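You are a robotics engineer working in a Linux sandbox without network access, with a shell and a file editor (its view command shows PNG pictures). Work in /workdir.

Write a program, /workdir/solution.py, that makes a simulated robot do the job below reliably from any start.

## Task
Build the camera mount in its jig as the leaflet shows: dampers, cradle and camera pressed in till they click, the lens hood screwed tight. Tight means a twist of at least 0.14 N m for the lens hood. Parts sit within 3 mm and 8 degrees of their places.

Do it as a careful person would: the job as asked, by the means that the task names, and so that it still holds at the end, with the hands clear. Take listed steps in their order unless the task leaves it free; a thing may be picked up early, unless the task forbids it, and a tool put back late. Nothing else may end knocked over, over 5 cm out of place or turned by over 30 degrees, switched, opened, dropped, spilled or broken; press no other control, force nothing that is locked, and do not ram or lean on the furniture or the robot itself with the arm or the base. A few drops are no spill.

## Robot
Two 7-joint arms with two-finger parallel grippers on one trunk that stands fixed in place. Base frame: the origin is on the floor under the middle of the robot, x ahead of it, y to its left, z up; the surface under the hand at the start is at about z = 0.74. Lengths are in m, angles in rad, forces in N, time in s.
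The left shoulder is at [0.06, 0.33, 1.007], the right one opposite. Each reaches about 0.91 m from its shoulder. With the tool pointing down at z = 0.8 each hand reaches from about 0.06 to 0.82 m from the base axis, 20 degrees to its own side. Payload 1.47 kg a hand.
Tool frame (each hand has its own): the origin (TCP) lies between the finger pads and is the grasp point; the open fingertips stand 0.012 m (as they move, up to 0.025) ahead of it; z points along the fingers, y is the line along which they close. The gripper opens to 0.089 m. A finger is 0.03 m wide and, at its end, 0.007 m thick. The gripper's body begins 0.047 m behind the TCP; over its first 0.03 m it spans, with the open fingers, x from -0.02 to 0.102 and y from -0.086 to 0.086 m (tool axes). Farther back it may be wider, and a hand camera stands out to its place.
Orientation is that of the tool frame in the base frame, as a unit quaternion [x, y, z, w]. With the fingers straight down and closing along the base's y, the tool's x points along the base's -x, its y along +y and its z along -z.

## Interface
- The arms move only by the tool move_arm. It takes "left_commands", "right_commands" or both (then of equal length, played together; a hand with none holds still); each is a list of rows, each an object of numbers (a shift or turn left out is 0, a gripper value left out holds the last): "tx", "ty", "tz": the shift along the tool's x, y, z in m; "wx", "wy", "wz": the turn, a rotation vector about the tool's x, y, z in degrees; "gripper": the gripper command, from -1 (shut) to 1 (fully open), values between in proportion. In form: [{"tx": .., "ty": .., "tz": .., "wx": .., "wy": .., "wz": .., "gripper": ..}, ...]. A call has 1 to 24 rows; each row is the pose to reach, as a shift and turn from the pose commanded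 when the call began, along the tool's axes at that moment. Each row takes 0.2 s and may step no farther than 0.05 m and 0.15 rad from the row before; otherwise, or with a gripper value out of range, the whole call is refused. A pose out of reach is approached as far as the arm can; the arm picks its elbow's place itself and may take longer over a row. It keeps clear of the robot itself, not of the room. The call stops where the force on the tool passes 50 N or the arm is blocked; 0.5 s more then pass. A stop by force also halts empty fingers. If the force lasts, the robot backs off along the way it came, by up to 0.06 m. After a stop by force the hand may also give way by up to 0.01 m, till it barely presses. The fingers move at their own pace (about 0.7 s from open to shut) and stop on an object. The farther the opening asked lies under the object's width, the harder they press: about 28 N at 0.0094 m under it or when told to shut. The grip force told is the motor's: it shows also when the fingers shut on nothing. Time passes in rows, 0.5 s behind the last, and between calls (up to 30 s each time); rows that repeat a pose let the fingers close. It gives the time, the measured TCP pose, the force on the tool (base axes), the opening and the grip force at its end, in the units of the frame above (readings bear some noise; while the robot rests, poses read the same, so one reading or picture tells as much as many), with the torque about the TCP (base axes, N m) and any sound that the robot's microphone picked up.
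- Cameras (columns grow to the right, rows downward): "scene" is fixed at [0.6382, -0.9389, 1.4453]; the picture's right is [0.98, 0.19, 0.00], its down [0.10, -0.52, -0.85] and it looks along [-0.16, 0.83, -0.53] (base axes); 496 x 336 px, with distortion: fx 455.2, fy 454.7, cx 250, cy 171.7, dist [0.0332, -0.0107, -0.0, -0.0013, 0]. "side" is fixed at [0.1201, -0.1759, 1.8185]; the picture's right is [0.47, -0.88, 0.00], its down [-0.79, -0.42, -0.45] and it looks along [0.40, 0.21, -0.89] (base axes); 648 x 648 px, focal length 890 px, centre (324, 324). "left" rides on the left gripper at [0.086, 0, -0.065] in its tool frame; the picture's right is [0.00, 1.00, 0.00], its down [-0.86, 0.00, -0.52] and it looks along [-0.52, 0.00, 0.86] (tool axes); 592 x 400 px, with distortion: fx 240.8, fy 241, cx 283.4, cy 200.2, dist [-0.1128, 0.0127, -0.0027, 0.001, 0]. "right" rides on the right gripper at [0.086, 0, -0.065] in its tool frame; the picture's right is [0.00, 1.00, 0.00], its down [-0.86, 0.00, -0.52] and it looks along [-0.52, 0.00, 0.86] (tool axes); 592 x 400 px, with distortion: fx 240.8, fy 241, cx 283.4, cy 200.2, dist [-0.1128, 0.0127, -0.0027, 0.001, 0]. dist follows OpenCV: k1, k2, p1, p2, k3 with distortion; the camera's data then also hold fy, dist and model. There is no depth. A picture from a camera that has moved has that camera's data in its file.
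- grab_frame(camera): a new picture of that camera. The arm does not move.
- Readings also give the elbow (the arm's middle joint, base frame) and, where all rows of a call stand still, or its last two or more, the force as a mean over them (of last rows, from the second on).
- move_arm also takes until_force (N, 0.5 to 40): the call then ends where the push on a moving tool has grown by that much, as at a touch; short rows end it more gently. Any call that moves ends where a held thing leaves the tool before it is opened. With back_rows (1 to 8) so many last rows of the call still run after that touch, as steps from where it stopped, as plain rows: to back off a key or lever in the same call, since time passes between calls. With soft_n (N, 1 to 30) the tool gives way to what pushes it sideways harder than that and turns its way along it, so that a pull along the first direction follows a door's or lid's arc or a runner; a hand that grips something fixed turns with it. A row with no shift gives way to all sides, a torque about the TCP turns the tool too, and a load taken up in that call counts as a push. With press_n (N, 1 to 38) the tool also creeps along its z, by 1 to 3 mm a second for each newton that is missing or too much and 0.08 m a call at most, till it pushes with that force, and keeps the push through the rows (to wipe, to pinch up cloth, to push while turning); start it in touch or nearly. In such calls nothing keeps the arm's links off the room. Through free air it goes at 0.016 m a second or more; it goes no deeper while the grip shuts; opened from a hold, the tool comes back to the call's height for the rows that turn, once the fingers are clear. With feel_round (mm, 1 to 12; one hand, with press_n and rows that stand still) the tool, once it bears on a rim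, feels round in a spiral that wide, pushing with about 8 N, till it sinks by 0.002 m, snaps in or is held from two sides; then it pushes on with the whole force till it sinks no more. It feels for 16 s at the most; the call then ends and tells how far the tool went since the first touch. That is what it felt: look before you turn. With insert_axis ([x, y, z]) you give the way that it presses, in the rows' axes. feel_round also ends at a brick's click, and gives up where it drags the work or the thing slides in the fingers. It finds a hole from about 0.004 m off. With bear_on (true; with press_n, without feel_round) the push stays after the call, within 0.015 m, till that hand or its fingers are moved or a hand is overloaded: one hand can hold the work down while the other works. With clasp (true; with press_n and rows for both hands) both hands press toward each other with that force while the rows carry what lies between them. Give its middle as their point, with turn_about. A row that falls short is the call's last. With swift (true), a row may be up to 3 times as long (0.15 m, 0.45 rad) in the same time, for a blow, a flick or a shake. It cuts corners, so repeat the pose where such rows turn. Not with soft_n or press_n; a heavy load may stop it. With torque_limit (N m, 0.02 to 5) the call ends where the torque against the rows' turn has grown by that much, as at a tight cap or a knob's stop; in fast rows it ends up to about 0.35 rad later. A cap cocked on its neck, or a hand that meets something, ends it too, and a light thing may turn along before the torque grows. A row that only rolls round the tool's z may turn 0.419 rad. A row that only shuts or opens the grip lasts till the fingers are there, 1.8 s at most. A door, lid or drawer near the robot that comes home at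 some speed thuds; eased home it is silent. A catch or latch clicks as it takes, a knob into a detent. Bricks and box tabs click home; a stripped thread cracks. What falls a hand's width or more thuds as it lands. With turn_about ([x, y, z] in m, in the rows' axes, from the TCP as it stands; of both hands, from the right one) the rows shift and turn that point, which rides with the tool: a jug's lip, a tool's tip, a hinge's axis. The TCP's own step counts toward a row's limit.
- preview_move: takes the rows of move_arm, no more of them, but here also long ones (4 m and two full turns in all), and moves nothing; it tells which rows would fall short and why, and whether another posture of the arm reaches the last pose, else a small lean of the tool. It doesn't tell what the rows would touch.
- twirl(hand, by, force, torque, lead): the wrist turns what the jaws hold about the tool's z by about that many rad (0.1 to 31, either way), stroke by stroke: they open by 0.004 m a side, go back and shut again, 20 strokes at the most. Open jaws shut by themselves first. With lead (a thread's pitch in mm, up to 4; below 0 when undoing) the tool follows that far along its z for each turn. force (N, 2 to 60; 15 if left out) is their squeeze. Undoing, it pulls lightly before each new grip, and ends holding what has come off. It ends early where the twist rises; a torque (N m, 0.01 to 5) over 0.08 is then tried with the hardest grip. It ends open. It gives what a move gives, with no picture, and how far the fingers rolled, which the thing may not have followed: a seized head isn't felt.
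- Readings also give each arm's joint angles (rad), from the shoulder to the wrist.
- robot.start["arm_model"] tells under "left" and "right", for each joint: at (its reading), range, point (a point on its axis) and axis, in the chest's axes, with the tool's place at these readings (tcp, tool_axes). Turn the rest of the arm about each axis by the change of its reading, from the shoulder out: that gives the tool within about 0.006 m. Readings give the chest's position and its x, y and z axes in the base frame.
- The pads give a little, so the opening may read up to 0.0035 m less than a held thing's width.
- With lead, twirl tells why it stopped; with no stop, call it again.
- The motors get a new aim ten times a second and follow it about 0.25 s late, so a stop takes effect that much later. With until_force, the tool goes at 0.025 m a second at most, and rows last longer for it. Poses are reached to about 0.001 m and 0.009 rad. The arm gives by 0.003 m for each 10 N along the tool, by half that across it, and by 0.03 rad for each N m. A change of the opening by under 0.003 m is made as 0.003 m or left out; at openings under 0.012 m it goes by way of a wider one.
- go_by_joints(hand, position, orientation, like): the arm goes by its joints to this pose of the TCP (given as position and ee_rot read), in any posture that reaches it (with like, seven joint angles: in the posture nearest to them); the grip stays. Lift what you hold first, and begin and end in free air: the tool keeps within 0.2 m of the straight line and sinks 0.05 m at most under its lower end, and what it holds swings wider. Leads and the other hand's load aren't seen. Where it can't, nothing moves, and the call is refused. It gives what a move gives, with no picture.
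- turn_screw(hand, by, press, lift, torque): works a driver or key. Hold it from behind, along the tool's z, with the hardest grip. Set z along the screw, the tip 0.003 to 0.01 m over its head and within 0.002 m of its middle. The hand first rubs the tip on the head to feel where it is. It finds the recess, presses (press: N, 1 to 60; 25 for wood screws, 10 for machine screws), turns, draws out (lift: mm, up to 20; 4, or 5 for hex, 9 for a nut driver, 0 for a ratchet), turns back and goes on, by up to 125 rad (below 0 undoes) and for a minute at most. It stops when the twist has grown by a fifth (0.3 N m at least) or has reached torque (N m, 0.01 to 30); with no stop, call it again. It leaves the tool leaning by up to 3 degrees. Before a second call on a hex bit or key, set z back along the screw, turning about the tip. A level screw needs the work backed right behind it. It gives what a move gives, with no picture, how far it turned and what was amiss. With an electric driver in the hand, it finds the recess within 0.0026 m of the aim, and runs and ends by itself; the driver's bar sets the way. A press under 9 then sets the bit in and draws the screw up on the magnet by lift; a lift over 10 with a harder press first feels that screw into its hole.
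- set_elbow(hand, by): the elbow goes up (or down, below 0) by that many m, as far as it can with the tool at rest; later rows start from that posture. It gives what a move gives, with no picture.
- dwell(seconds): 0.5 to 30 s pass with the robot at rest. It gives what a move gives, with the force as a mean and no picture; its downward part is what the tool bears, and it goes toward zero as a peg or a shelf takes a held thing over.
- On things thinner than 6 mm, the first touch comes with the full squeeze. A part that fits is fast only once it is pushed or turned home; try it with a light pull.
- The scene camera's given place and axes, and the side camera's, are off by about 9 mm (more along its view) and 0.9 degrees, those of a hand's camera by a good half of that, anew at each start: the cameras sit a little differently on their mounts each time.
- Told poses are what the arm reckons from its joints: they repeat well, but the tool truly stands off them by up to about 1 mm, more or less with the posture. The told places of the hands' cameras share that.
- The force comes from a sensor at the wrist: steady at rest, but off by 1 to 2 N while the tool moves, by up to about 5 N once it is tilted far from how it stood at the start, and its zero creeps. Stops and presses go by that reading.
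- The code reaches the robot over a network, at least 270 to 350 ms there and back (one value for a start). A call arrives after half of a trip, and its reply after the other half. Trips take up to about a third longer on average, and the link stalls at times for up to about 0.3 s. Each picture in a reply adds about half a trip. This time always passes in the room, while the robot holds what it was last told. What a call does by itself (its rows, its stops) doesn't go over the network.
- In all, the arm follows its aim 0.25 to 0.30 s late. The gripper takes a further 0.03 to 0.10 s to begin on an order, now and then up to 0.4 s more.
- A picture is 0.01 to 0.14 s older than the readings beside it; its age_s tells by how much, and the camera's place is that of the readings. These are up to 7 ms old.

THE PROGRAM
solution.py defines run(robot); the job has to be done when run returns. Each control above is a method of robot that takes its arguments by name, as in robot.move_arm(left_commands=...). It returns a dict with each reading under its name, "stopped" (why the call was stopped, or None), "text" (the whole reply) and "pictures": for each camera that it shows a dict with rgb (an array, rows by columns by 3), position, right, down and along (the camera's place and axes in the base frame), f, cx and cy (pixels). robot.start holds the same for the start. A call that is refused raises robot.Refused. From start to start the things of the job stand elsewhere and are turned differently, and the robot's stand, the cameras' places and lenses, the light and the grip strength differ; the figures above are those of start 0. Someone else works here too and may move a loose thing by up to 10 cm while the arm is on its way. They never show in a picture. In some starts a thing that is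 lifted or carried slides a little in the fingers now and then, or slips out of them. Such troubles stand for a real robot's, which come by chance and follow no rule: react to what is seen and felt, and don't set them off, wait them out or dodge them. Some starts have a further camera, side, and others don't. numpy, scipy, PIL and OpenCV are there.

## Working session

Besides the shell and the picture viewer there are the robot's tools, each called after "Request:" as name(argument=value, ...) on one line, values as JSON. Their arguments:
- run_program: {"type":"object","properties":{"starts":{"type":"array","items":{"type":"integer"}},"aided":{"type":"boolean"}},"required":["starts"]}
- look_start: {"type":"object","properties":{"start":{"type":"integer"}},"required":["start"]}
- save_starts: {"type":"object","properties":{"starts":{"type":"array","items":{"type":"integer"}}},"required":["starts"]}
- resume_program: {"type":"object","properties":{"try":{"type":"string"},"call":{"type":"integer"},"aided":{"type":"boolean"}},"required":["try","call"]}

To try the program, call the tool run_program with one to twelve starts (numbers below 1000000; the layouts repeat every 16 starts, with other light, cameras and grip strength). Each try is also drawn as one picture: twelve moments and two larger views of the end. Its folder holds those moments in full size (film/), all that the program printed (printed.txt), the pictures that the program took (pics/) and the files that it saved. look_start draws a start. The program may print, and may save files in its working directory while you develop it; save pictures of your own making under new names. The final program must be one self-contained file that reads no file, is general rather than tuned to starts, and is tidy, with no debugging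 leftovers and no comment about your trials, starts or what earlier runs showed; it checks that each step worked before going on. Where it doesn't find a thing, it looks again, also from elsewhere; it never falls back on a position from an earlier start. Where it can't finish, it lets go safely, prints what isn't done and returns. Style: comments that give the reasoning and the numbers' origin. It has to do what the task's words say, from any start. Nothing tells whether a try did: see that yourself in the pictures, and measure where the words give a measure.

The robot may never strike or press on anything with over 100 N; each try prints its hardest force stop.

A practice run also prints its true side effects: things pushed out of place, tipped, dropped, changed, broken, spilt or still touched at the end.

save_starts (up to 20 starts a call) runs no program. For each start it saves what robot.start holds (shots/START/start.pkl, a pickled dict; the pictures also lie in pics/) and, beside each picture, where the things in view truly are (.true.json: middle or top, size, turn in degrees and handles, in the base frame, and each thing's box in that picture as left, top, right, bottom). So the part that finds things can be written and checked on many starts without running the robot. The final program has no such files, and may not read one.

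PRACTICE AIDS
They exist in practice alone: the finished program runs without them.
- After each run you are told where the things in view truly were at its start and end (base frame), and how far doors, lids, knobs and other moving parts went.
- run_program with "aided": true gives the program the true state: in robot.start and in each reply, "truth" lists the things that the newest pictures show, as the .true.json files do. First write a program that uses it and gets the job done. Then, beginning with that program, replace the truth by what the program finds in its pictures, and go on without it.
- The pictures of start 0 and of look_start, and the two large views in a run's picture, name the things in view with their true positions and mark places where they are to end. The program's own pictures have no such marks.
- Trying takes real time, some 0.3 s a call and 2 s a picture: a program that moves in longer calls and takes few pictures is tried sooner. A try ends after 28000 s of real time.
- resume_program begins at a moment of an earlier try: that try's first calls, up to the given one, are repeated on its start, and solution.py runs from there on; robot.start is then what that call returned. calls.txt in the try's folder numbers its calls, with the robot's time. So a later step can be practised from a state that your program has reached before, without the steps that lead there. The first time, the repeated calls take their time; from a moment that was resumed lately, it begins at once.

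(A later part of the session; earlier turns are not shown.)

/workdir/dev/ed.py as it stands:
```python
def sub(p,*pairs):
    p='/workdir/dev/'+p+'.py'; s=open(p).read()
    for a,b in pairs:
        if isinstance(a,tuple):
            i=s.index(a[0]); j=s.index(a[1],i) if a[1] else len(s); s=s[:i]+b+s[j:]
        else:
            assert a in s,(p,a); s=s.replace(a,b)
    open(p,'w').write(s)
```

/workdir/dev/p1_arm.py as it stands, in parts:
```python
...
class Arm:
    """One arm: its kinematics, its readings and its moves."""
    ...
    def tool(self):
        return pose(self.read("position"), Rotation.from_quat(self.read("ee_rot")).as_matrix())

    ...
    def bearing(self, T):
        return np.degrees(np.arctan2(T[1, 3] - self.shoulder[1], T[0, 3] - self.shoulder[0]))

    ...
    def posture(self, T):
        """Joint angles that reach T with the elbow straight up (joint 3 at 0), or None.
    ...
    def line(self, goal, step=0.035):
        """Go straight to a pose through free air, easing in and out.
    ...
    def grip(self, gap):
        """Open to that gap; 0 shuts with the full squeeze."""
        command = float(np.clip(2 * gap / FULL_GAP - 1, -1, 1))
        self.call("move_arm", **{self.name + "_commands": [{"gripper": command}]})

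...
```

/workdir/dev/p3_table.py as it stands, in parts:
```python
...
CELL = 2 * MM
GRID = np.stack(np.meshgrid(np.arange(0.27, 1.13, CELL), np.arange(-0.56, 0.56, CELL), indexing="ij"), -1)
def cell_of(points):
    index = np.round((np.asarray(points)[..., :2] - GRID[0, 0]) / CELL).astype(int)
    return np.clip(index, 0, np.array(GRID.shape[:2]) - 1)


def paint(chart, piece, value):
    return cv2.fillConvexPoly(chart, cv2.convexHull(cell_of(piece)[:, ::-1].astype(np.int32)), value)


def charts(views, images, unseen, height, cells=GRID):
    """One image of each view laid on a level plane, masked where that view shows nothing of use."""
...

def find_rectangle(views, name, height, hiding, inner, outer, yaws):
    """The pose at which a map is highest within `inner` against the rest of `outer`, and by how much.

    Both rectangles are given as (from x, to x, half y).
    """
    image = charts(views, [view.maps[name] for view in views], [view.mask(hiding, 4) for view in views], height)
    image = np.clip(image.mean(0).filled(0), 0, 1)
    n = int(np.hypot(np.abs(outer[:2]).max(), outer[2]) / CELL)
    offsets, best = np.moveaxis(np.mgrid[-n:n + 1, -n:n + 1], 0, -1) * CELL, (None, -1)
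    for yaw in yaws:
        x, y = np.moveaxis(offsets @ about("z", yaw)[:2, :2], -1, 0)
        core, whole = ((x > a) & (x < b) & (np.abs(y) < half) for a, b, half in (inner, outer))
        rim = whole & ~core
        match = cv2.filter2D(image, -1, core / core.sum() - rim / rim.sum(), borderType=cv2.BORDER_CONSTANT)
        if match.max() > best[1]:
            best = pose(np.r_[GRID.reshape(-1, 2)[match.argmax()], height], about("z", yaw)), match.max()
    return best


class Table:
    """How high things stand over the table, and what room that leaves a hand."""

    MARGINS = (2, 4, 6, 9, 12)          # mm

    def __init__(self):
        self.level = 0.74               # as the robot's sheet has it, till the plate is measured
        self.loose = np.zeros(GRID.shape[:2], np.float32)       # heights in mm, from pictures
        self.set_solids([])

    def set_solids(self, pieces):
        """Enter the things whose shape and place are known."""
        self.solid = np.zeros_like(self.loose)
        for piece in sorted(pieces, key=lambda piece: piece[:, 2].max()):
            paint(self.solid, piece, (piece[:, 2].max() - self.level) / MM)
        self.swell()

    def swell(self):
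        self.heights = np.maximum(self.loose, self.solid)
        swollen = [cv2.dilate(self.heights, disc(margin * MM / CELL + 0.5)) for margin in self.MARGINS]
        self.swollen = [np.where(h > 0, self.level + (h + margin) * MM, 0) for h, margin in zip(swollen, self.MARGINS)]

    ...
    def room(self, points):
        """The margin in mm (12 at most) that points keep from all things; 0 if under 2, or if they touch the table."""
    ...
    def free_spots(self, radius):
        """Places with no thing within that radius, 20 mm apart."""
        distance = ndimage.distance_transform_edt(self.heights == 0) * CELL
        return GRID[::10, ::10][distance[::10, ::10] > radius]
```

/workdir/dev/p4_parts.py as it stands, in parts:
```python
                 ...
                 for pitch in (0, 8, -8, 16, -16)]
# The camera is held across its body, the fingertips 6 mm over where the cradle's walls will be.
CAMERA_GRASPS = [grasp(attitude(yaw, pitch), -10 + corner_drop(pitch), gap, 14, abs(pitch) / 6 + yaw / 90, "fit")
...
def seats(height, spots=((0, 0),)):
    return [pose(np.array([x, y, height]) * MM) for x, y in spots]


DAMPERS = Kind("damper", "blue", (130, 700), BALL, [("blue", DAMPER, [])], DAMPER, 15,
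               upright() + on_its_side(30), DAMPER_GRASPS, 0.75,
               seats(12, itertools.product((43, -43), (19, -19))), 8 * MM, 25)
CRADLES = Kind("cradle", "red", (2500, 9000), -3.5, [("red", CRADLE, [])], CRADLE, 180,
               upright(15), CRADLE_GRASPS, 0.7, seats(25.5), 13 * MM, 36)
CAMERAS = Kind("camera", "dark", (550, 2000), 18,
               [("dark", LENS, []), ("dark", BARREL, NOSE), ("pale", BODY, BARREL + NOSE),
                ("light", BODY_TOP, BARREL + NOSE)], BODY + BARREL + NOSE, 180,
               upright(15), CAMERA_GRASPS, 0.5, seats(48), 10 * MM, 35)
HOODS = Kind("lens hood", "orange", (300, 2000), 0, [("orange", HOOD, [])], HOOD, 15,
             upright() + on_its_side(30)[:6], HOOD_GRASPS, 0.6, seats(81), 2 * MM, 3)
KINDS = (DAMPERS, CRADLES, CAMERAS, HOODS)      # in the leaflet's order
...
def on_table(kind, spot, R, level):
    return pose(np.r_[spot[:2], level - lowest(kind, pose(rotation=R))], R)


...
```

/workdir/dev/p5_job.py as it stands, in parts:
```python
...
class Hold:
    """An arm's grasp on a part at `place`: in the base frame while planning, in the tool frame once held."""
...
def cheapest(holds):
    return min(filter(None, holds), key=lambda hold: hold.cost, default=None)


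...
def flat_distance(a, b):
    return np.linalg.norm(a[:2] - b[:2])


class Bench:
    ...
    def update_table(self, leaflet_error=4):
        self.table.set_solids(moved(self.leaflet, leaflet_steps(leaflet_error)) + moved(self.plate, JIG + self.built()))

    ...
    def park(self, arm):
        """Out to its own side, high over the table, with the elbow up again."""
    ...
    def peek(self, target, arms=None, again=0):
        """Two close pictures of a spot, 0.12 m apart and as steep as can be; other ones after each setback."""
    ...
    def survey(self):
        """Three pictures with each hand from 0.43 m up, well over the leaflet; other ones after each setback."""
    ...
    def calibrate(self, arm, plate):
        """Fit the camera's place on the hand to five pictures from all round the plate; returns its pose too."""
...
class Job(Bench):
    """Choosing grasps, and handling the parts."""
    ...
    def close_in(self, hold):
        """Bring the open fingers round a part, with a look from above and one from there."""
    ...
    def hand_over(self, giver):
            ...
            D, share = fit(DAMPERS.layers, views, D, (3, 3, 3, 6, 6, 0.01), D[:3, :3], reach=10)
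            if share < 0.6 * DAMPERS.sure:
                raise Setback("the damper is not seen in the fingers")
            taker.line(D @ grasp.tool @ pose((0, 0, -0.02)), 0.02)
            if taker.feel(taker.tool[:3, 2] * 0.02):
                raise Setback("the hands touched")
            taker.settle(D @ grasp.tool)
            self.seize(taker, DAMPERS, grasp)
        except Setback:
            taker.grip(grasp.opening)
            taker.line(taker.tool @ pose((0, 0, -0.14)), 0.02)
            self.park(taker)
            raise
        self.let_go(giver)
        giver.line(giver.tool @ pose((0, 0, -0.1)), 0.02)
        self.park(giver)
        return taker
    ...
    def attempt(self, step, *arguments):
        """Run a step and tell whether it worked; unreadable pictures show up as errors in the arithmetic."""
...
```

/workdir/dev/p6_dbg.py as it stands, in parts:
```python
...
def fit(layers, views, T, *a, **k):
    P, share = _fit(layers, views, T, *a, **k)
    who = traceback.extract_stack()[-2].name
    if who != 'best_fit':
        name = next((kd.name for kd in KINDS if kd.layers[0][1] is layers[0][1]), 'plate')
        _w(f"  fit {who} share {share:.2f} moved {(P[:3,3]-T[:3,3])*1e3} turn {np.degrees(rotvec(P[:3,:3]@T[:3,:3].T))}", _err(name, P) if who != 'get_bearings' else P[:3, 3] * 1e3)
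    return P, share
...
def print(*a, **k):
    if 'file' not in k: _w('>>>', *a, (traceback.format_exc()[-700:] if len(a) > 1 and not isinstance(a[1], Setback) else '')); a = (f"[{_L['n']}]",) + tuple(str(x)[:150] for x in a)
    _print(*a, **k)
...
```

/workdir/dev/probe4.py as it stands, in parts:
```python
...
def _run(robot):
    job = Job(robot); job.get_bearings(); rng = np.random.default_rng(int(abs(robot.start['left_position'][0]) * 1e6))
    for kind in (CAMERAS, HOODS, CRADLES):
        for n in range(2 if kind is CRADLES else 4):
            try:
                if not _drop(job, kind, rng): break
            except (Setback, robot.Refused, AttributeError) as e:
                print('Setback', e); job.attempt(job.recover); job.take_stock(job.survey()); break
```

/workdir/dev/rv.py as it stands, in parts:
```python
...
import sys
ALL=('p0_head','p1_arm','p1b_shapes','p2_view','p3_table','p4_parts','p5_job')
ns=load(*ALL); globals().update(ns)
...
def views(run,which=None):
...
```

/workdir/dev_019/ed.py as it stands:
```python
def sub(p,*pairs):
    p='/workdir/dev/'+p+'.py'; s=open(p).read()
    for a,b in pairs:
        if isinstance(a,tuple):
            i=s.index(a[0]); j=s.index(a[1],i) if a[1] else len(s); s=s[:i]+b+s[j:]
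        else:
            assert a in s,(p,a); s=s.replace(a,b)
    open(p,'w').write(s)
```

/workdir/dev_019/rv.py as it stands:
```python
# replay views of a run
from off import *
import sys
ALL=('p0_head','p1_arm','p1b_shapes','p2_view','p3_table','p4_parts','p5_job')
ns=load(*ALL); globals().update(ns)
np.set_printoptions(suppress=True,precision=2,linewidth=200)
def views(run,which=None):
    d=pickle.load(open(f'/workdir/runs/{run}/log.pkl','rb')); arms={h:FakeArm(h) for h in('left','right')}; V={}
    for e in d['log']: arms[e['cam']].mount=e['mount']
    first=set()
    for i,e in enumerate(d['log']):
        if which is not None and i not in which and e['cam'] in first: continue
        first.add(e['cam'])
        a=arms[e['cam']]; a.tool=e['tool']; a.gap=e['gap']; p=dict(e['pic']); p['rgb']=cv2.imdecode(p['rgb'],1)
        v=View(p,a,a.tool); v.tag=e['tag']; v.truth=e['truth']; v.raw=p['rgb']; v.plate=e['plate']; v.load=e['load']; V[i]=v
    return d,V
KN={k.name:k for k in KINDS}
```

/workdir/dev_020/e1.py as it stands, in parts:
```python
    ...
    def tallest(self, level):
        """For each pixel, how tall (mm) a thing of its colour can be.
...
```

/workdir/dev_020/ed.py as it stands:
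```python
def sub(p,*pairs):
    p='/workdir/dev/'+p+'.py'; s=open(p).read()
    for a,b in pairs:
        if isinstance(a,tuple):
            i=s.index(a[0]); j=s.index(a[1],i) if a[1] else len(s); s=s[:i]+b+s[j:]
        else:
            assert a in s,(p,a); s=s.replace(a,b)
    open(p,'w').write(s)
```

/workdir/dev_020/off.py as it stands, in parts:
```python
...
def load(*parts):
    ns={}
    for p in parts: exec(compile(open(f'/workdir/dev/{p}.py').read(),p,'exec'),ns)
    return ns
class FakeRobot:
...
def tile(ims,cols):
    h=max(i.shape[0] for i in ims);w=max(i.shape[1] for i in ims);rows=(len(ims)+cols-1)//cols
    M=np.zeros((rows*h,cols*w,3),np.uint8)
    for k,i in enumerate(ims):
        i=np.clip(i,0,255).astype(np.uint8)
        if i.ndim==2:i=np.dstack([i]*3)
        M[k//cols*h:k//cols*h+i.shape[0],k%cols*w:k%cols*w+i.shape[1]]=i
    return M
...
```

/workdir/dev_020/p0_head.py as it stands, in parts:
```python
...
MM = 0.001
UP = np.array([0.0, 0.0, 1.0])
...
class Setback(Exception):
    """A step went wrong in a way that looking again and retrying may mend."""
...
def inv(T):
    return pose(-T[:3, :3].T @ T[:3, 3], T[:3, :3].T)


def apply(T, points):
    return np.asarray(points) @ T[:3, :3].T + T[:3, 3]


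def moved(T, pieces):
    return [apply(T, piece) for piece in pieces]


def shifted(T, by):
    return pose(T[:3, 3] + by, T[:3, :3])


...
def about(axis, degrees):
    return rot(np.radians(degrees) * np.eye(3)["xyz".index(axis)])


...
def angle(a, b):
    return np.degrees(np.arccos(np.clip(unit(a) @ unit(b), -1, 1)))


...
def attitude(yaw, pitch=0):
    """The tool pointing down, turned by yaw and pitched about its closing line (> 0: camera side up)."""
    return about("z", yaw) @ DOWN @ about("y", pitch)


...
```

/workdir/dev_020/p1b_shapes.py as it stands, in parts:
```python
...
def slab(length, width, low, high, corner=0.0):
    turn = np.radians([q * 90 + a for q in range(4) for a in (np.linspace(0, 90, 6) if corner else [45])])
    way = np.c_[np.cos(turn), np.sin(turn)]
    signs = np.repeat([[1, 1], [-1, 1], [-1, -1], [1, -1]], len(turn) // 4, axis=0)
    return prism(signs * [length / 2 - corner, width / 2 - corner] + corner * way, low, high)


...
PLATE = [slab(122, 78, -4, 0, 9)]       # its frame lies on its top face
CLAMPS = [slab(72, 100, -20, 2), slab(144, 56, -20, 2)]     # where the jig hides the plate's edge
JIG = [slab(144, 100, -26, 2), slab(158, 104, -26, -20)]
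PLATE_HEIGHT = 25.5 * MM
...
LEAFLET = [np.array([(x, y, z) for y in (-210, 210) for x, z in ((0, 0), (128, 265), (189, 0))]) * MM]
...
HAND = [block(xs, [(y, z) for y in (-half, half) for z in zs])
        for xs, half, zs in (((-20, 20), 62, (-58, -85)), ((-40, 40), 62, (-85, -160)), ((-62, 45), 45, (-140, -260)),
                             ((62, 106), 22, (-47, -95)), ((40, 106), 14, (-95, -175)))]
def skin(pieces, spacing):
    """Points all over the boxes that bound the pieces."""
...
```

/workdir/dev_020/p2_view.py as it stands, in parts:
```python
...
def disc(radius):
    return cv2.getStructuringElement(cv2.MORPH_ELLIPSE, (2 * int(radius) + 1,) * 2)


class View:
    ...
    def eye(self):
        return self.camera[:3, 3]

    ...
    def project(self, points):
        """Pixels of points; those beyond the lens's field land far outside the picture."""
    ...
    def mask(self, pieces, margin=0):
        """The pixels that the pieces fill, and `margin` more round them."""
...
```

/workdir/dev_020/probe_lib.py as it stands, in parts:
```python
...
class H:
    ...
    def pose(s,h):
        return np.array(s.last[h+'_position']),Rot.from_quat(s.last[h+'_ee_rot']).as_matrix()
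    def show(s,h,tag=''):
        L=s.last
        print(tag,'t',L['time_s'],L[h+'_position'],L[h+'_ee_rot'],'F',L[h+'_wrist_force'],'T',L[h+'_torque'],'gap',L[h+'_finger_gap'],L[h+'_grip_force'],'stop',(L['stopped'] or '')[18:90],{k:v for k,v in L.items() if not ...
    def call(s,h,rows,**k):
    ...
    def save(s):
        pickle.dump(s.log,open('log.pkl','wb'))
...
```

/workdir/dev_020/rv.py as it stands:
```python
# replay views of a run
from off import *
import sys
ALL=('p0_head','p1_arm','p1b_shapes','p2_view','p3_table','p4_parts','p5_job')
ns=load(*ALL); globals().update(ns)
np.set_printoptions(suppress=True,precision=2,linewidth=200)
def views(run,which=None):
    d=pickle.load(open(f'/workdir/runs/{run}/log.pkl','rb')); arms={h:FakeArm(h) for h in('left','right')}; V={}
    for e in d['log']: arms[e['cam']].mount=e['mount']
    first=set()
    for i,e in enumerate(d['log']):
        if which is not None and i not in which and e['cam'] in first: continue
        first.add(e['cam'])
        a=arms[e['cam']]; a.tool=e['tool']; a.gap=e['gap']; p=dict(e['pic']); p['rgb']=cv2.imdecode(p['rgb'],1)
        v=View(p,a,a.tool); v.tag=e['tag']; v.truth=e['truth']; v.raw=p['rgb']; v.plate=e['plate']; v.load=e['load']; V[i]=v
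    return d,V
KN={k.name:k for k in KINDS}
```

View /tmp/a.png

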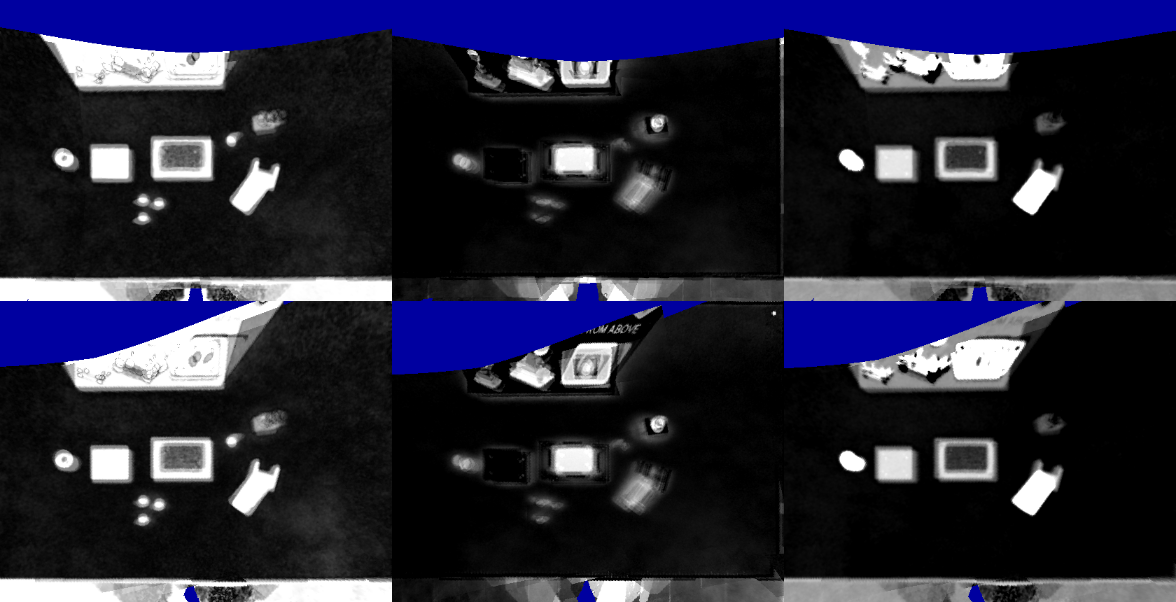

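```bash
cd /workdir/dev; python3 - <<'E'
from ed import sub
sub('p3_table',
 (('def find_rectangle','class Table'),''),
 ('''        self.loose = np.zeros(GRID.shape[:2], np.float32)       # heights in mm, from pictures
        self.set_solids([])
''','''        self.top = np.ones(GRID.shape[:2], bool)                # where the table is
        self.loose = np.zeros(GRID.shape[:2], np.float32)       # heights in mm, from pictures
        self.set_solids([])

    def chart(self, views, name, height, hiding=()):
        """The mean of a map over the views, laid on the plane at that height over the table."""
        return charts(views, [view.maps[name] for view in views], [view.mask(hiding, 4) for view in views],
                      self.level + height).mean(0)

    def find_top(self, views):
        """The table top is what the largest stretch of its colour spans."""
        bare = ndimage.binary_opening((self.chart(views, "pale", 0) < 0.5).filled(False), iterations=3)
        labels, count = ndimage.label(bare)
        if not count:
            raise Setback("the table was not found")
        largest = labels == 1 + np.bincount(labels.ravel())[1:].argmax()
        self.top = paint(np.zeros_like(self.loose), GRID[largest], 1) > 0

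    def find_rectangle(self, image, height, inner, outer, yaws):
        """The pose at which a chart is highest within `inner` against the rest of `outer`, and by how much.

        Both rectangles are given as (from x, to x, half y).
        """
        image = np.clip(image.filled(0), 0, 1) * self.top
        n = int(np.hypot(np.abs(outer[:2]).max(), outer[2]) / CELL)
        offsets, best = np.moveaxis(np.mgrid[-n:n + 1, -n:n + 1], 0, -1) * CELL, (None, -1)
        for yaw in yaws:
            x, y = np.moveaxis(offsets @ about("z", yaw)[:2, :2], -1, 0)
            core, whole = ((x > a) & (x < b) & (np.abs(y) < half) for a, b, half in (inner, outer))
            rim = whole & ~core
            match = cv2.filter2D(image, -1, core / core.sum() - rim / rim.sum(), borderType=cv2.BORDER_CONSTANT)
            if match.max() > best[1]:
                spot = GRID.reshape(-1, 2)[match.argmax()]
                best = pose(np.r_[spot, self.level + height], about("z", yaw)), match.max()
        return best
'''))
E
cat > t11.py <<'E'
from rv import *
import glob,time
rng=np.random.default_rng(0)
for f in sorted(glob.glob('/workdir/runs/02[13]_start*')):
    run=f.split('/')[-1]; d,V=views(run,list(range(0,11)))
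    told={h:d['log'][0 if h=='left' else 3]['mount'] for h in ('left','right')}
    for v in V.values(): v.arm.mount=told[v.arm.name]
    vs=[V[i] for i in range(6)]; t=Table(); t.find_top(vs)
    L,m=t.find_rectangle(t.chart(vs,'pale',0),0,(0, 0.04, 0.21), (-0.02, 0.04, 0.235),range(-45, 46, 3))
    L,sh=fit([("pale", LEAFLET, [])], vs, L, (15, 15, 0.01, 0.01, 0.01, 4), reach=12)
    P,pm=t.find_rectangle(t.chart(vs,'dark',PLATE_HEIGHT,moved(L,LEAFLET)),PLATE_HEIGHT,(-0.061, 0.061, 0.039),(-0.069, 0.069, 0.047), range(0, 180, 5))
    tp=next(x for e in d['log'] for x in e['truth'] if 'hanger' in x['name'])['centre']
    cv=[V[i] for i in range(6,11) if V[i].arm.name=='right']; out=[]
    for k in range(3):
        dm=rng.normal(size=3)*5*MM*(k>0); P0=shifted(P,np.r_[rng.normal(size=2)*6*MM*(k>0),0]); r=[]
        for stages in (((16,CLAMPS),(6,CLAMPS)),((36,[]),(8,CLAMPS))):
            cv[0].arm.mount=told['right']@pose(dm); Q=P0
            for reach,hid in stages: Q,s=fit([("dark", PLATE, hid)], cv, Q, (10, 10, 10, 0.01, 0.01, 5), reach=reach, calibrate=True)
            r.append(f'{s:.2f}/{np.linalg.norm(Q[:3,3]-tp-UP*.002)*1e3:.1f}')
        out.append(' '.join(r))
    print(run[4:],f'edge {GRID[t.top][:,0].min():.2f} leaf {m:.2f} {sh:.2f} dx {(L-d["leaflet"])[0,3]*1e3:.0f} plate {pm:.2f} {np.round((P[:2,3]-tp[:2])*1e3)} |',' | '.join(out))
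E
python3 t11.py
```

```text
start0 edge 0.27 leaf 0.66 0.58 dx -6 plate 0.60 [0. 4.] | 0.94/1.1 0.94/1.1 | 0.94/1.1 0.94/1.1 | 0.94/1.1 0.94/1.1
start14 edge 0.27 leaf 0.74 0.56 dx -7 plate 0.75 [-6. -2.] | 0.90/0.9 0.90/0.9 | 0.90/0.9 0.90/0.9 | 0.90/0.9 0.90/0.9
start2 edge 0.28 leaf 0.74 0.74 dx 6 plate 0.75 [4. 0.] | 0.96/0.9 0.96/0.9 | 0.96/0.9 0.96/0.9 | 0.13/9.8 0.96/0.9
start201 edge 0.27 leaf 0.68 0.46 dx 6 plate 0.59 [ 8. -4.] | 0.94/1.0 0.94/1.0 | 0.22/32.8 0.94/1.0 | 0.94/1.0 0.94/1.0
start203 edge 0.27 leaf 0.71 0.59 dx -2 plate 0.76 [-2. -4.] | 0.90/0.7 0.90/0.7 | 0.18/25.7 0.90/0.7 | 0.17/18.1 0.90/0.7
start205 edge 0.28 leaf 0.77 0.78 dx -1 plate 0.78 [ 0. -2.] | 0.95/0.5 0.95/0.5 | 0.95/0.4 0.95/0.5 | 0.95/0.4 0.95/0.5
start206 edge 0.27 leaf 0.65 0.39 dx -2 plate 0.56 [ 4. 10.] | 0.94/1.0 0.94/1.0 | 0.94/1.0 0.94/1.0 | 0.94/1.0 0.94/1.0
start208 edge 0.27 leaf 0.66 0.58 dx 9 plate 0.72 [ 2. -2.] | 0.94/1.3 0.93/1.3 | 0.94/1.3 0.93/1.3 | 0.23/35.9 0.93/1.3
start213 edge 0.28 leaf 0.67 0.37 dx 13 plate 0.56 [ 8. -6.] | 0.91/0.7 0.91/0.7 | 0.51/3.3 0.91/0.7 | 0.18/18.6 0.91/0.7
start27 edge 0.27 leaf 0.57 0.48 dx -7 plate 0.53 [-6.  2.] | 0.91/0.5 0.91/0.5 | 0.91/0.5 0.91/0.5 | 0.90/0.5 0.91/0.5
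start4 edge 0.28 leaf 0.75 0.57 dx -4 plate 0.74 [ 0. -2.] | 0.95/1.2 0.95/1.2 | 0.31/2.9 0.95/1.2 | 0.95/1.2 0.95/1.2
start9 edge 0.27 leaf 0.73 0.48 dx -2 plate 0.69 [-4.  4.] | 0.94/0.8 0.94/0.8 | 0.94/0.8 0.94/0.8 | 0.26/17.0 0.94/0.8
start225 edge 0.27 leaf 0.71 0.77 dx 6 plate 0.73 [0. 4.] | 0.95/0.9 0.95/0.9 | 0.95/0.9 0.95/0.9 | 0.95/0.9 0.95/0.9
start227 edge 0.27 leaf 0.68 0.43 dx -1 plate 0.64 [4. 2.] | 0.91/1.4 0.91/1.4 | 0.24/21.9 0.91/1.4 | 0.91/1.4 0.91/1.4
start230 edge 0.27 leaf 0.72 0.47 dx -1 plate 0.64 [0. 8.] | 0.93/0.7 0.93/0.7 | 0.32/10.9 0.93/0.7 | 0.93/0.7 0.93/0.7
start231 edge 0.33 leaf 0.69 0.49 dx 617 plate 0.58 [-10.   0.] | 0.27/28.7 0.94/0.9 | 0.93/0.9 0.94/0.9 | 0.11/20.0 0.94/0.9
start232 edge 0.27 leaf 0.71 0.63 dx -5 plate 0.78 [-2. -2.] | 0.89/0.5 0.89/0.5 | 0.89/0.5 0.89/0.5 | 0.89/0.5 0.89/0.5
start234 edge 0.27 leaf 0.71 0.50 dx 6 plate 0.73 [4. 0.] | 0.94/0.8 0.94/0.8 | 0.94/0.8 0.94/0.8 | 0.94/0.8 0.94/0.8
start236 edge 0.27 leaf 0.68 0.61 dx -5 plate 0.76 [0. 0.] | 0.90/1.6 0.90/1.6 | 0.90/1.6 0.90/1.6 | 0.37/10.5 0.90/1.6
start239 edge 0.28 leaf 0.67 0.38 dx 4 plate 0.67 [6. 4.] | 0.95/1.0 0.95/1.0 | 0.33/27.2 0.95/1.0 | 0.95/1.0 0.95/1.0
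start243 edge 0.27 leaf 0.66 0.53 dx -2 plate 0.70 [2. 2.] | 0.91/1.3 0.91/1.4 | 0.91/1.3 0.91/1.4 | 0.91/1.3 0.91/1.4
start250 edge 0.27 leaf 0.65 0.52 dx 4 plate 0.71 [4. 2.] | 0.92/0.6 0.92/0.6 | 0.92/0.6 0.92/0.6 | 0.92/0.6 0.92/0.6
start252 edge 0.27 leaf 0.67 0.56 dx 10 plate 0.72 [8. 6.] | 0.91/1.2 0.91/1.2 | 0.24/2.6 0.91/1.2 | 0.91/1.2 0.91/1.2
start263 edge 0.33 leaf 0.68 0.59 dx 625 plate 0.64 [ 2. -4.] | 0.93/1.2 0.93/1.2 | 0.93/1.2 0.93/1.2 | 0.93/1.2 0.93/1.2
```

```bash
cd /workdir/dev; python3 - <<'E'
from ed import sub
sub('p3_table',
 ('self.top = paint(np.zeros_like(self.loose), GRID[largest], 1) > 0','self.top = ndimage.binary_erosion(paint(np.zeros_like(self.loose), GRID[largest], 1))'),
 ('''"""Places with no thing within that radius, 20 mm apart."""
        distance = ndimage.distance_transform_edt(self.heights == 0) * CELL''','''"""Places, 20 mm apart, with no thing and no edge within that radius."""
        distance = ndimage.distance_transform_edt(self.top & (self.heights == 0)) * CELL'''))
sub('p5_job',
 ('''                if (GRID[0, 0] < point[:2]).all() and (point[:2] < GRID[-1, -1]).all()
                and point[2] > self.table.level + floor[tuple(cell_of(point))]]''','''                if self.table.top[tuple(cell_of(point))] and point[2] > self.table.level + floor[tuple(cell_of(point))]]'''),
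 ('''        for reach in (16, 6) if len(views) > 2 else ():
            plate, share = fit([("dark", PLATE, CLAMPS)], views, plate, (10, 10, 10, 0.01, 0.01, 5),
''','''        # The told place may be 10 mm off, which shows twice from opposite sides: 25 pixels.  So the
        # whole outline is caught first; then only the corners count, which the clamps leave free.
        for reach, hiding in ((36, []), (8, CLAMPS)) if len(views) > 2 else ():
            plate, share = fit([("dark", PLATE, hiding)], views, plate, (10, 10, 10, 0.01, 0.01, 5),
'''),
 (('        views = self.survey()\n        leaflet, match','        self.update_table(leaflet_error=18)'),'''        views, table = self.survey(), self.table
        table.find_top(views)
        leaflet = table.find_rectangle(views, "pale", 0, [], (0, 0.04, 0.21), (-0.02, 0.04, 0.235), range(-45, 46, 3))
        self.leaflet, share = fit([("pale", LEAFLET, [])], views, leaflet, (15, 15, 0.01, 0.01, 0.01, 4), reach=12)
        if share < 0.2:
            raise Setback("the leaflet was not found")
        self.plate = table.find_rectangle(views, "dark", PLATE_HEIGHT, moved(self.leaflet, LEAFLET),
                                          (-0.061, 0.061, 0.039), (-0.069, 0.069, 0.047), range(0, 180, 5))
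'''),
 ('''        spots = [spot for spot in self.table.free_spots(size + 0.025) if spot[0] > 0.41]   # not at the table's edge
        spots.sort(key=lambda spot: flat_distance(spot, np.array([0.5, 0])))
        for spot in spots[self.setbacks % 4 * 10:][:60:3]:                                 # others after a setback
''','''        spots = sorted(self.table.free_spots(size + 0.025), key=lambda spot: flat_distance(spot, np.array([0.5, 0])))
        for spot in spots[self.setbacks % 4 * 10:][:60:3]:      # in easy reach of both hands; others after a setback
'''))
sub('p3_table',
 ('''    def find_rectangle(self, image, height, inner, outer, yaws):
        """The pose at which a chart is highest within `inner` against the rest of `outer`, and by how much.

        Both rectangles are given as (from x, to x, half y).
        """
        image = np.clip(image.filled(0), 0, 1) * self.top
''','''    def find_rectangle(self, views, name, height, hiding, inner, outer, yaws):
        """The pose at which a map is highest within `inner` against the rest of `outer`.

        Both rectangles are given as (from x, to x, half y).  A true match stands out by 0.5 or more.
        """
        image = np.clip(self.chart(views, name, height, hiding).filled(0), 0, 1) * self.top
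'''),
 ('offsets, best = np.moveaxis(np.mgrid[-n:n + 1, -n:n + 1], 0, -1) * CELL, (None, -1)','offsets, found, best = np.moveaxis(np.mgrid[-n:n + 1, -n:n + 1], 0, -1) * CELL, None, 0.35'),
 ('''            if match.max() > best[1]:
                spot = GRID.reshape(-1, 2)[match.argmax()]
                best = pose(np.r_[spot, self.level + height], about("z", yaw)), match.max()
        return best
''','''            if match.max() > best:
                spot = GRID.reshape(-1, 2)[match.argmax()]
                found, best = pose(np.r_[spot, self.level + height], about("z", yaw)), match.max()
        if found is None:
            raise Setback("the leaflet or the plate was not found")
        return found
'''))
E
cd ..; ./build.sh dev; cd dev; python3 - <<'E'
from rv import *
run='022_start3'; d,V=views(run,list(range(16,40)))
for i,v in V.items(): print(i,v.tag,[(t['centre'],t['tilt'],t['yaw']) for t in v.truth if 'mapping' in t['name']]) if i>15 and i<32 else None
c=np.array([0.356,0.057,0.76]); ims=[]
for i in (19,20,24,25,26,27):
    v=V[i]; u=v.project(c).astype(int); n=60
    def crop(im): return cv2.resize(np.pad(im,((n,n),(n,n))+((0,0),)*(im.ndim-2))[u[1]:u[1]+2*n,u[0]:u[0]+2*n],(200,200),interpolation=cv2.INTER_NEAREST)
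    ims.append([crop(v.raw),crop(v.maps['pale']*255),crop(np.clip(v.maps['dark'],0,1)*255),crop(v.tallest(.74)*4)])
save(tile([r[k] for k in range(4) for r in ims],6))
E
```

```text
1623 ../solution.py
16 look_from<peek<find<_drop [([0.695, -0.176, 0.766], 0, 28.0)]
17 look_from<peek<find<_drop [([0.695, -0.176, 0.766], 0, 28.0)]
18 sight<close_in<pick<_drop [([0.695, -0.176, 0.766], 0, 28.0)]
19 sight<close_in<pick<_drop [([0.695, -0.176, 0.766], 0, 28.0)]
20 look_from<survey<_drop [([0.356, 0.057, 0.76], 90, 60.0)]
21 look_from<survey<_drop [([0.356, 0.057, 0.76], 90, 60.0)]
22 look_from<survey<_drop [([0.356, 0.057, 0.76], 90, 60.0)]
23 look_from<survey<_drop [([0.356, 0.057, 0.76], 90, 60.0)]
24 look_from<survey<_drop [([0.356, 0.057, 0.76], 90, 60.0)]
25 look_from<survey<_drop [([0.356, 0.057, 0.76], 90, 60.0)]
26 look_from<peek<_drop [([0.356, 0.057, 0.76], 90, 60.0)]
27 look_from<peek<_drop [([0.356, 0.057, 0.76], 90, 60.0)]
28 look_from<peek<_drop [([0.356, 0.057, 0.76], 90, 60.0)]
29 look_from<peek<_drop [([0.356, 0.057, 0.76], 90, 60.0)]
30 look_from<peek<_drop [([0.356, 0.057, 0.76], 90, 60.0)]
31 look_from<peek<_drop [([0.356, 0.057, 0.76], 90, 60.0)]Traceback (most recent call last):
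  File "<stdin>", line 8, in <module>
  File "<stdin>", line 7, in crop
cv2.error: OpenCV(4.12.0) /io/opencv/modules/imgproc/src/resize.cpp:4208: error: (-215:Assertion failed) !ssize.empty() in function 'resize'
```

View /tmp/a.png

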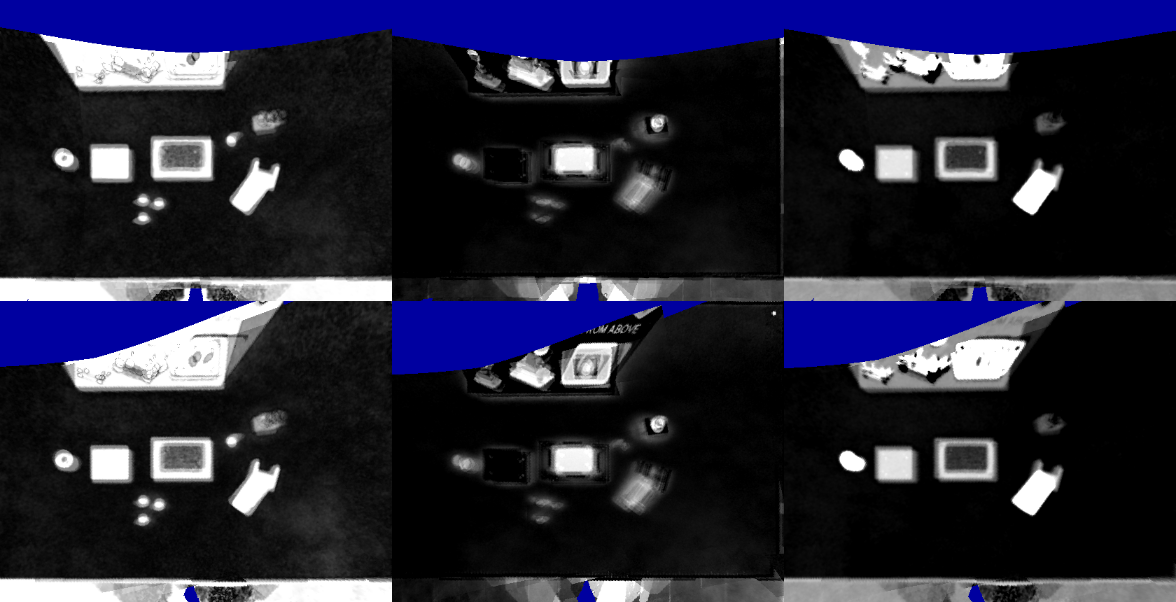

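```bash
cd /workdir/dev; python3 - <<'E'
from rv import *
run='022_start3'; d,V=views(run,list(range(16,40)))
c=np.array([0.356,0.057,0.76]); ims=[]
for i in (21,24,26,27,29,31):
    v=V[i]; u=v.project(c).astype(int); n=60
    def crop(im): return cv2.resize(np.pad(im,((n,n),(n,n))+((0,0),)*(im.ndim-2))[u[1]:u[1]+2*n,u[0]:u[0]+2*n],(200,200),interpolation=cv2.INTER_NEAREST)
    ims.append([crop(v.raw),crop(v.maps['pale']*255),crop(np.clip(v.maps['dark'],0,1)*255),crop(v.tallest(.74)*4)])
save(tile([r[k] for k in range(4) for r in ims],6),'/tmp/b.png')
E
```

```text
(no output)
```

View /tmp/b.png

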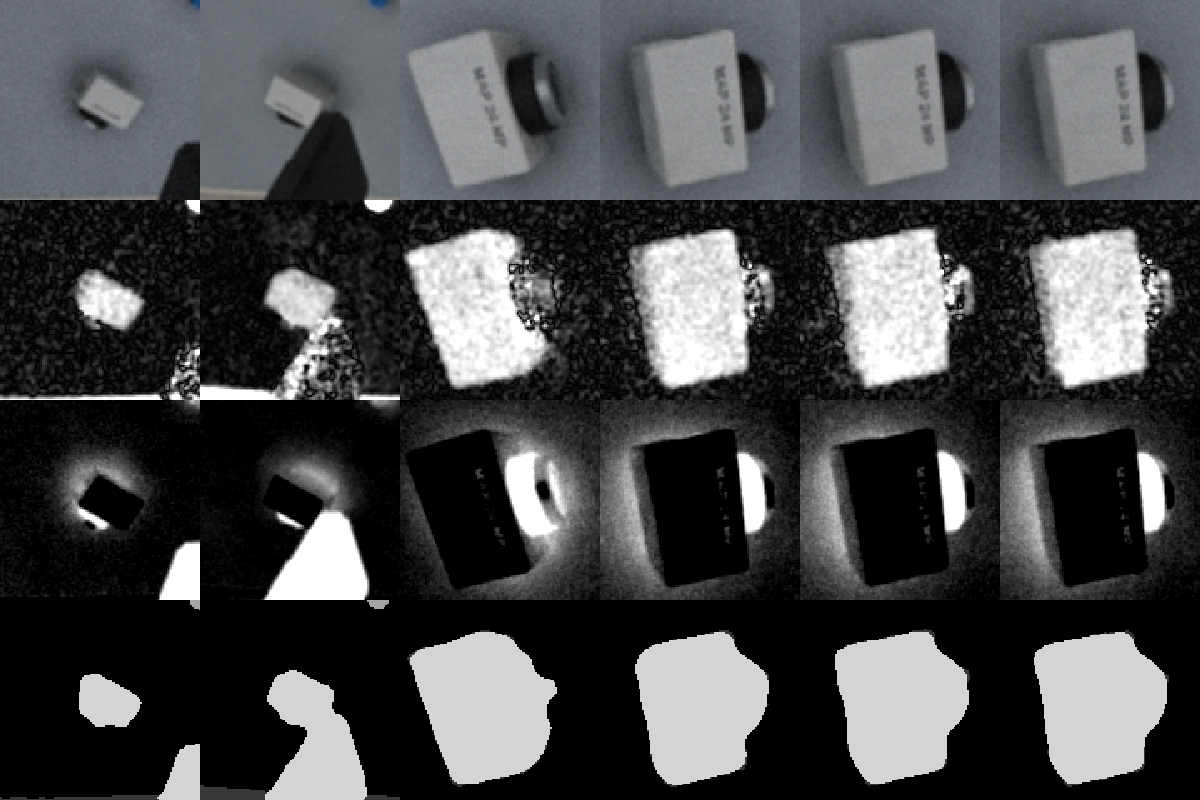

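```bash
cd /workdir/dev; cat > t12.py <<'E'
import json,glob,numpy as np
np.set_printoptions(suppress=True,precision=0,linewidth=200)
L={}
for n in range(16):
    things=[]
    for s in glob.glob('/workdir/shots/*'):
        if int(s.split('/')[-1])%16==n:
            for f in glob.glob(s+'/pics/*.true.json'):
                j=json.load(open(f)); j=j if isinstance(j,list) else j.get('things',j)
                for t in j:
                    if not any(t['name']==u['name'] and np.linalg.norm(np.subtract(t['centre'],u['centre']))<.01 for u in things): things.append(t)
    L[n]=things
if __name__=='__main__':
    R={}
    for n,things in L.items():
        p=next((t for t in things if 'hanger' in t['name']),None)
        if not p: print(n,'no plate'); continue
        for t in things: R.setdefault(t['name'],[]).append(np.r_[(np.subtract(t['centre'],p['centre']))[:2]*1e3,np.array(t['centre'][:2])*1e3,t['yaw']])
    for k,r in R.items(): r=np.array(r); print(k,len(r),'rel',r[:,:2].min(0),r[:,:2].max(0),'mean',r[:,:2].mean(0),'abs',r[:,2:].min(0),r[:,2:].max(0))
    for k in ('mapping camera','lens hood','camera cradle','mount leaflet'): print(k,np.array(R[k])[:,:2].T)
E
python3 t12.py
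```

```text
rubber damper 64 rel [-213. -141.] [164. 364.] mean [-6. 91.] abs [ 367. -195. -175.] [759. 397. 179.]
camera cradle 16 rel [-187. -352.] [107.  66.] mean [ -68. -165.] abs [ 393. -262. -172.] [687.  88.  99.]
mapping camera 16 rel [  55. -326.] [213.  83.] mean [ 106. -157.] abs [ 635. -386. -113.] [843. 123. 176.]
lens hood 16 rel [-172. -159.] [141. 334.] mean [-7. 47.] abs [ 408. -269. -147.] [771. 374. 111.]
damper holder 16 rel [-150.   87.] [ 21. 205.] mean [-21. 197.] abs [ 430.   95. -118.] [665. 295. -87.]
hanger plate 16 rel [0. 0.] [0. 0.] mean [0. 0.] abs [ 580. -110.  -90.] [680.  90. -90.]
cradle rest 16 rel [ -47. -235.] [ -14. -156.] mean [ -29. -190.] abs [ 550. -300. -115.] [ 633. -100.  -85.]
mapping camera [[  92.   55.  213.  115.  171.   55.  119.   97.   72.   65.   94.  113.   95.  122.  108.  103.]
 [-160. -133. -200.  -66. -277. -192.  -83. -237. -250. -287. -301.   35. -326. -101.   83.  -22.]]
lens hood [[-117. -138. -102.   96.   98.  141.   79.   -5. -136.   84.  116. -172.  -95. -111.   51.   94.]
 [  49.   -8.  -88. -159.   -7.   57.  255.  334.  212. -138.  157.   22.   92.  -71. -129.  172.]]
camera cradle [[ -19. -169.  -13.  -37.   25. -133.  -57.  -99. -180. -137.  -27. -187.  107. -134.  105. -139.]
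 [-287. -154. -228. -146. -352.   66. -205. -197.  -14. -143. -214. -109. -180.   48. -266. -265.]]Traceback (most recent call last):
  File "/workdir/dev/t12.py", line 20, in <module>
    for k in ('mapping camera','lens hood','camera cradle','mount leaflet'): print(k,np.array(R[k])[:,:2].T)
                                                                                              ~^^^
KeyError: 'mount leaflet'
```

```bash
cd /workdir/dev; cat > plansim.py <<'E'
# kinematic-only test of the planner on synthetic layouts
from off import *
import sys,time,types
ALL=('p0_head','p1_arm','p1b_shapes','p2_view','p3_table','p4_parts','p5_job')
ns=load(*ALL); globals().update(ns)
np.set_printoptions(suppress=True,precision=0,linewidth=200)
def _set(self,T):
    q=self.posture(T)
    if q is None:
        W['notes'].append('unreach'); q=self.joints
    self.reply=dict(self.reply); n=self.name; self.parked=False
    self.reply[n+'_position']=T[:3,3]; self.reply[n+'_ee_rot']=Rotation.from_matrix(T[:3,:3]).as_quat(); self.reply[n+'_joint angles']=q
def _grip(self,gap):
    self.reply=dict(self.reply); self.reply[self.name+'_finger_gap']=gap
Arm.line=lambda s,g,step=0:_set(s,g); Arm.by_joints=_set; Arm.settle=_set; Arm.grip=_grip; Arm.call=lambda s,*a,**k:None
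Arm.feel=lambda s,by,step=0:_set(s,shifted(s.tool,by)); Arm.look=lambda s:types.SimpleNamespace(fingers=[])
ns['fit']=lambda layers,views,T,*a,**k:(T,1.0)
W={}
def foot(pieces): return np.vstack(pieces)
def remap(job,without=None):
    h=np.zeros_like(job.table.loose)
    items=[(pcs,14) for pcs in W['fix']]+[(moved(P,k.solid),{DAMPERS:41 if P[2,2]>.5 else 27,CRADLES:27,CAMERAS:53,HOODS:19}[k]) for k,P in W['parts'] if P is not without]
    for pcs,z in sorted(items,key=lambda i:i[1]): paint(h,foot(pcs),z)
    job.table.loose=cv2.dilate(h,disc(1)); job.table.swell()
class Sim(Job):
    def get_bearings(s):
        for a in s.arms.values(): s.park(a)
        s.survey(); s.leaflet,s.plate=W['leaflet'],W['plate']; s.update_table(18)
        for a in reversed(s.arms.values()): W['ncal'].append(len(s.calibrate(a,s.plate)[1]))
        s.update_table(); s.take_stock([]); s.jig,s.measured_by=s.plate,a
    def take_stock(s,v): s.leads={k:[P[:3,3] for kk,P in W['parts'] if kk is k] for k in KINDS}; remap(s)
    def find(s,kind):
        leads=s.leads[kind]
        while leads:
            lead=leads.pop(0)
            if s.peek(lead):
                P=min((P for k,P in W['parts'] if k is kind),key=lambda P:flat_distance(P[:3,3],lead)); remap(s,P); W['cur']=P; leads.append(P[:3,3]); return P
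            W['notes'].append('nopeek '+kind.name)
        s.leads=None; raise Setback('none '+kind.name)
    def sight(s,arm,kind,P,spread): return P
    def seize(s,arm,kind,g):
        arm.grip(g.gap); arm.load=Hold(arm,kind,g,inv(g.tool)); W['parts']=[p for p in W['parts'] if p[1] is not W['cur']]
    def set_down(s,hold):
        Job.set_down(s,hold); W['parts'].append((hold.kind,hold.place)); W['notes'].append('shift '+hold.kind.name); remap(s)
    def see_load(s,arm): return None
    def drift(s,v): return np.zeros(3)
    def press(s,arm,*a): arm.clicked=True; return 0
    def remeasure(s,v): return True
    def in_seat(s,*a): return True
    def screw(s):
        hold=cheapest(s.hold(a,HOODS,HOODS.grasps[0],s.plate@HOODS.seats[0]) for a in s.arms.values())
        if hold is None: raise Setback('no screw')
        s.close_in(hold); a=hold.arm
        for t in (75,-75):
            T=pose(a.tool[:3,3],attitude(180+a.bearing(s.plate)+t)); a.line(T)
            if s.table.room(apply(shifted(T,UP*.05),skin(HAND,9*MM)))<9: W['notes'].append('twirl room')
        s.tight=True
def layout(seed):
    r=np.random.default_rng(seed); c=np.array([r.choice([.58,.63,.68],p=[.45,.4,.15]),r.choice([-.11,-.06,-.01,.04,.09])])
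    plate=pose(np.r_[c,.7655],about('z',90)); yaw=r.uniform(-10,10); R=about('z',yaw)
    leaflet=pose(np.r_[c+[r.uniform(.29,.312),r.uniform(0,.1)],.74]-R@[.0945,0,0],R)
    fix=[moved(pose(np.r_[c+d,.74],about('z',90)),[slab(a,b,0,14)]) for d,a,b in(((-.015,.205),82,82),((-.03,-.19),70,68))]
    occ=np.zeros(GRID.shape[:2],np.float32)
    for pcs in fix+[moved(plate,JIG),moved(leaflet,LEAFLET)]: paint(occ,foot(pcs),1)
    parts=[]
    for k,lo,hi in [(CRADLES,(-.19,-.36),(.11,.07)),(CAMERAS,(.05,-.33),(.215,.09)),(HOODS,(-.175,-.16),(.145,.34))]+[(DAMPERS,(-.22,-.15),(.17,.37))]*4:
        dist=ndimage.distance_transform_edt(occ==0)*CELL
        while 1:
            R=about('z',r.uniform(0,360))@(about('y',90) if k is DAMPERS and r.random()<.07 else np.eye(3))
            P=on_table(k,c+r.uniform(lo,hi),R,.74); m=paint(np.zeros_like(occ),foot(moved(P,k.solid)),1)>0
            if dist[m].min()>GAP and abs(P[1,3])<.42: break
        occ[m]=1; parts.append((k,P))
    W.update(plate=plate,leaflet=leaflet,fix=fix,parts=parts,notes=[],ncal=[],cur=None)
GAP=float(sys.argv[3])*MM if len(sys.argv)>3 else .014
def one(seed,verbose=False):
    layout(seed); r=FakeRobot(seed%16); r.Refused=KeyError; msgs=[]; jobs=[]
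    ns['print']=lambda *a:msgs.append(' '.join(map(str,a)).replace('Setback: ','')); ns['Job']=lambda r:jobs.append(Sim(r)) or jobs[-1]
    t=time.time(); run(r); ok=msgs[-1].startswith('The camera')
    if not ok or len(msgs)>1 or set(W['notes'])-{'shift damper'} or min(W['ncal'])<4:
        from collections import Counter
        print(seed,'OK ' if ok else 'BAD',W['plate'][:2,3]*1e3,W['ncal'],dict(Counter(msgs[:-1]+W['notes'])),[] if ok else [(k.name,P[:3,3]*1e3) for k,P in W['parts']][:2],f'{time.time()-t:.0f}s',flush=True)
    return jobs[0]
if __name__=='__main__':
    for seed in range(int(sys.argv[1]),int(sys.argv[2])): one(seed)
E
export OMP_NUM_THREADS=1; (time python3 plansim.py 0 30 > /tmp/ps0.txt 2>&1 &  python3 plansim.py 30 60 > /tmp/ps1.txt 2>&1; wait); cat /tmp/ps0.txt /tmp/ps1.txt | cut -c1-260
```

```text
4 OK  [680.  90.] [3, 5] {'shift cradle': 1} [] 8s
9 OK  [680.  90.] [3, 5] {} [] 11s
10 OK  [680. -60.] [5, 3] {} [] 11s
13 OK  [680.  90.] [3, 5] {'shift cradle': 1} [] 7s
27 OK  [630. -60.] [5, 5] {'shift camera': 1} [] 9s
28 OK  [680. -60.] [5, 3] {} [] 6s
31 BAD [680. -10.] [5, 5] {'no hand can get at the damper': 20} [('cradle', array([ 505., -294.,  746.])), ('camera', array([780., -92., 766.]))] 15s
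41 OK  [680.  90.] [3, 5] {'shift damper': 1, 'shift cradle': 1, 'shift camera': 1} [] 9s
46 BAD [680. -60.] [5, 3] {'no hand can get at the damper': 20} [('cradle', array([ 728., -396.,  746.])), ('camera', array([ 858., -362.,  766.]))] 202s
51 BAD [680.  90.] [3, 5] {'no hand can get at the camera': 25} [('camera', array([ 894., -151.,  766.])), ('lens hood', array([807., 220., 749.]))] 10s
real	5m0.586s
user	4m56.807s
sys	0m0.499s
```

```bash
cd /workdir/dev; cat > t13.py <<'E'
import sys; seeds=list(map(int,sys.argv[1:])); sys.argv=sys.argv[:1]
from plansim import *
ims=[]
for seed in seeds:
    old=Sim.attempt
    def att(s,step,*a):
        if s.setbacks>=3: s.undone=lambda:[]
        return Job.attempt(s,step,*a)
    Sim.attempt=att; j=one(seed); remap(j)
    print(seed,[(k.name,P[:3,3]*1e3,round(angle(P[:3,2],UP)),round(np.degrees(np.arctan2(P[1,2],P[0,2]) if P[2,2]<.5 else np.arctan2(P[1,0],P[0,0])))) for k,P in W['parts']])
    w=j.table.heights[::-1,::-1]; im=cv2.applyColorMap(np.clip(w*4.5,0,255).astype(np.uint8),cv2.COLORMAP_JET)[...,::-1].copy(); im[w==0]=255; ims.append(im[60:])
save(tile(ims,2))
E
python3 t13.py 31 46 51 | cut -c1-500
```

```text
31 OK  [680. -10.] [5, 5] {'no hand can get at the damper': 3} [] 8s
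31 [('cradle', array([ 505., -294.,  746.]), 0, 14), ('camera', array([780., -92., 766.]), 0, -8), ('lens hood', array([538., -28., 749.]), 0, 153), ('damper', array([769., -44., 760.]), 0, 30)]
46 OK  [680. -60.] [5, 3] {'no hand can get at the damper': 3} [] 42s
46 [('cradle', array([ 728., -396.,  746.]), 0, 180), ('camera', array([ 858., -362.,  766.]), 0, -97), ('lens hood', array([ 775., -216.,  749.]), 0, 91), ('damper', array([ 561., -120.,  749.]), 90, -101)]
51 OK  [680.  90.] [3, 5] {'no hand can get at the camera': 3} [] 9s
51 [('camera', array([ 894., -151.,  766.]), 0, 145), ('lens hood', array([807., 220., 749.]), 0, 148)]
```

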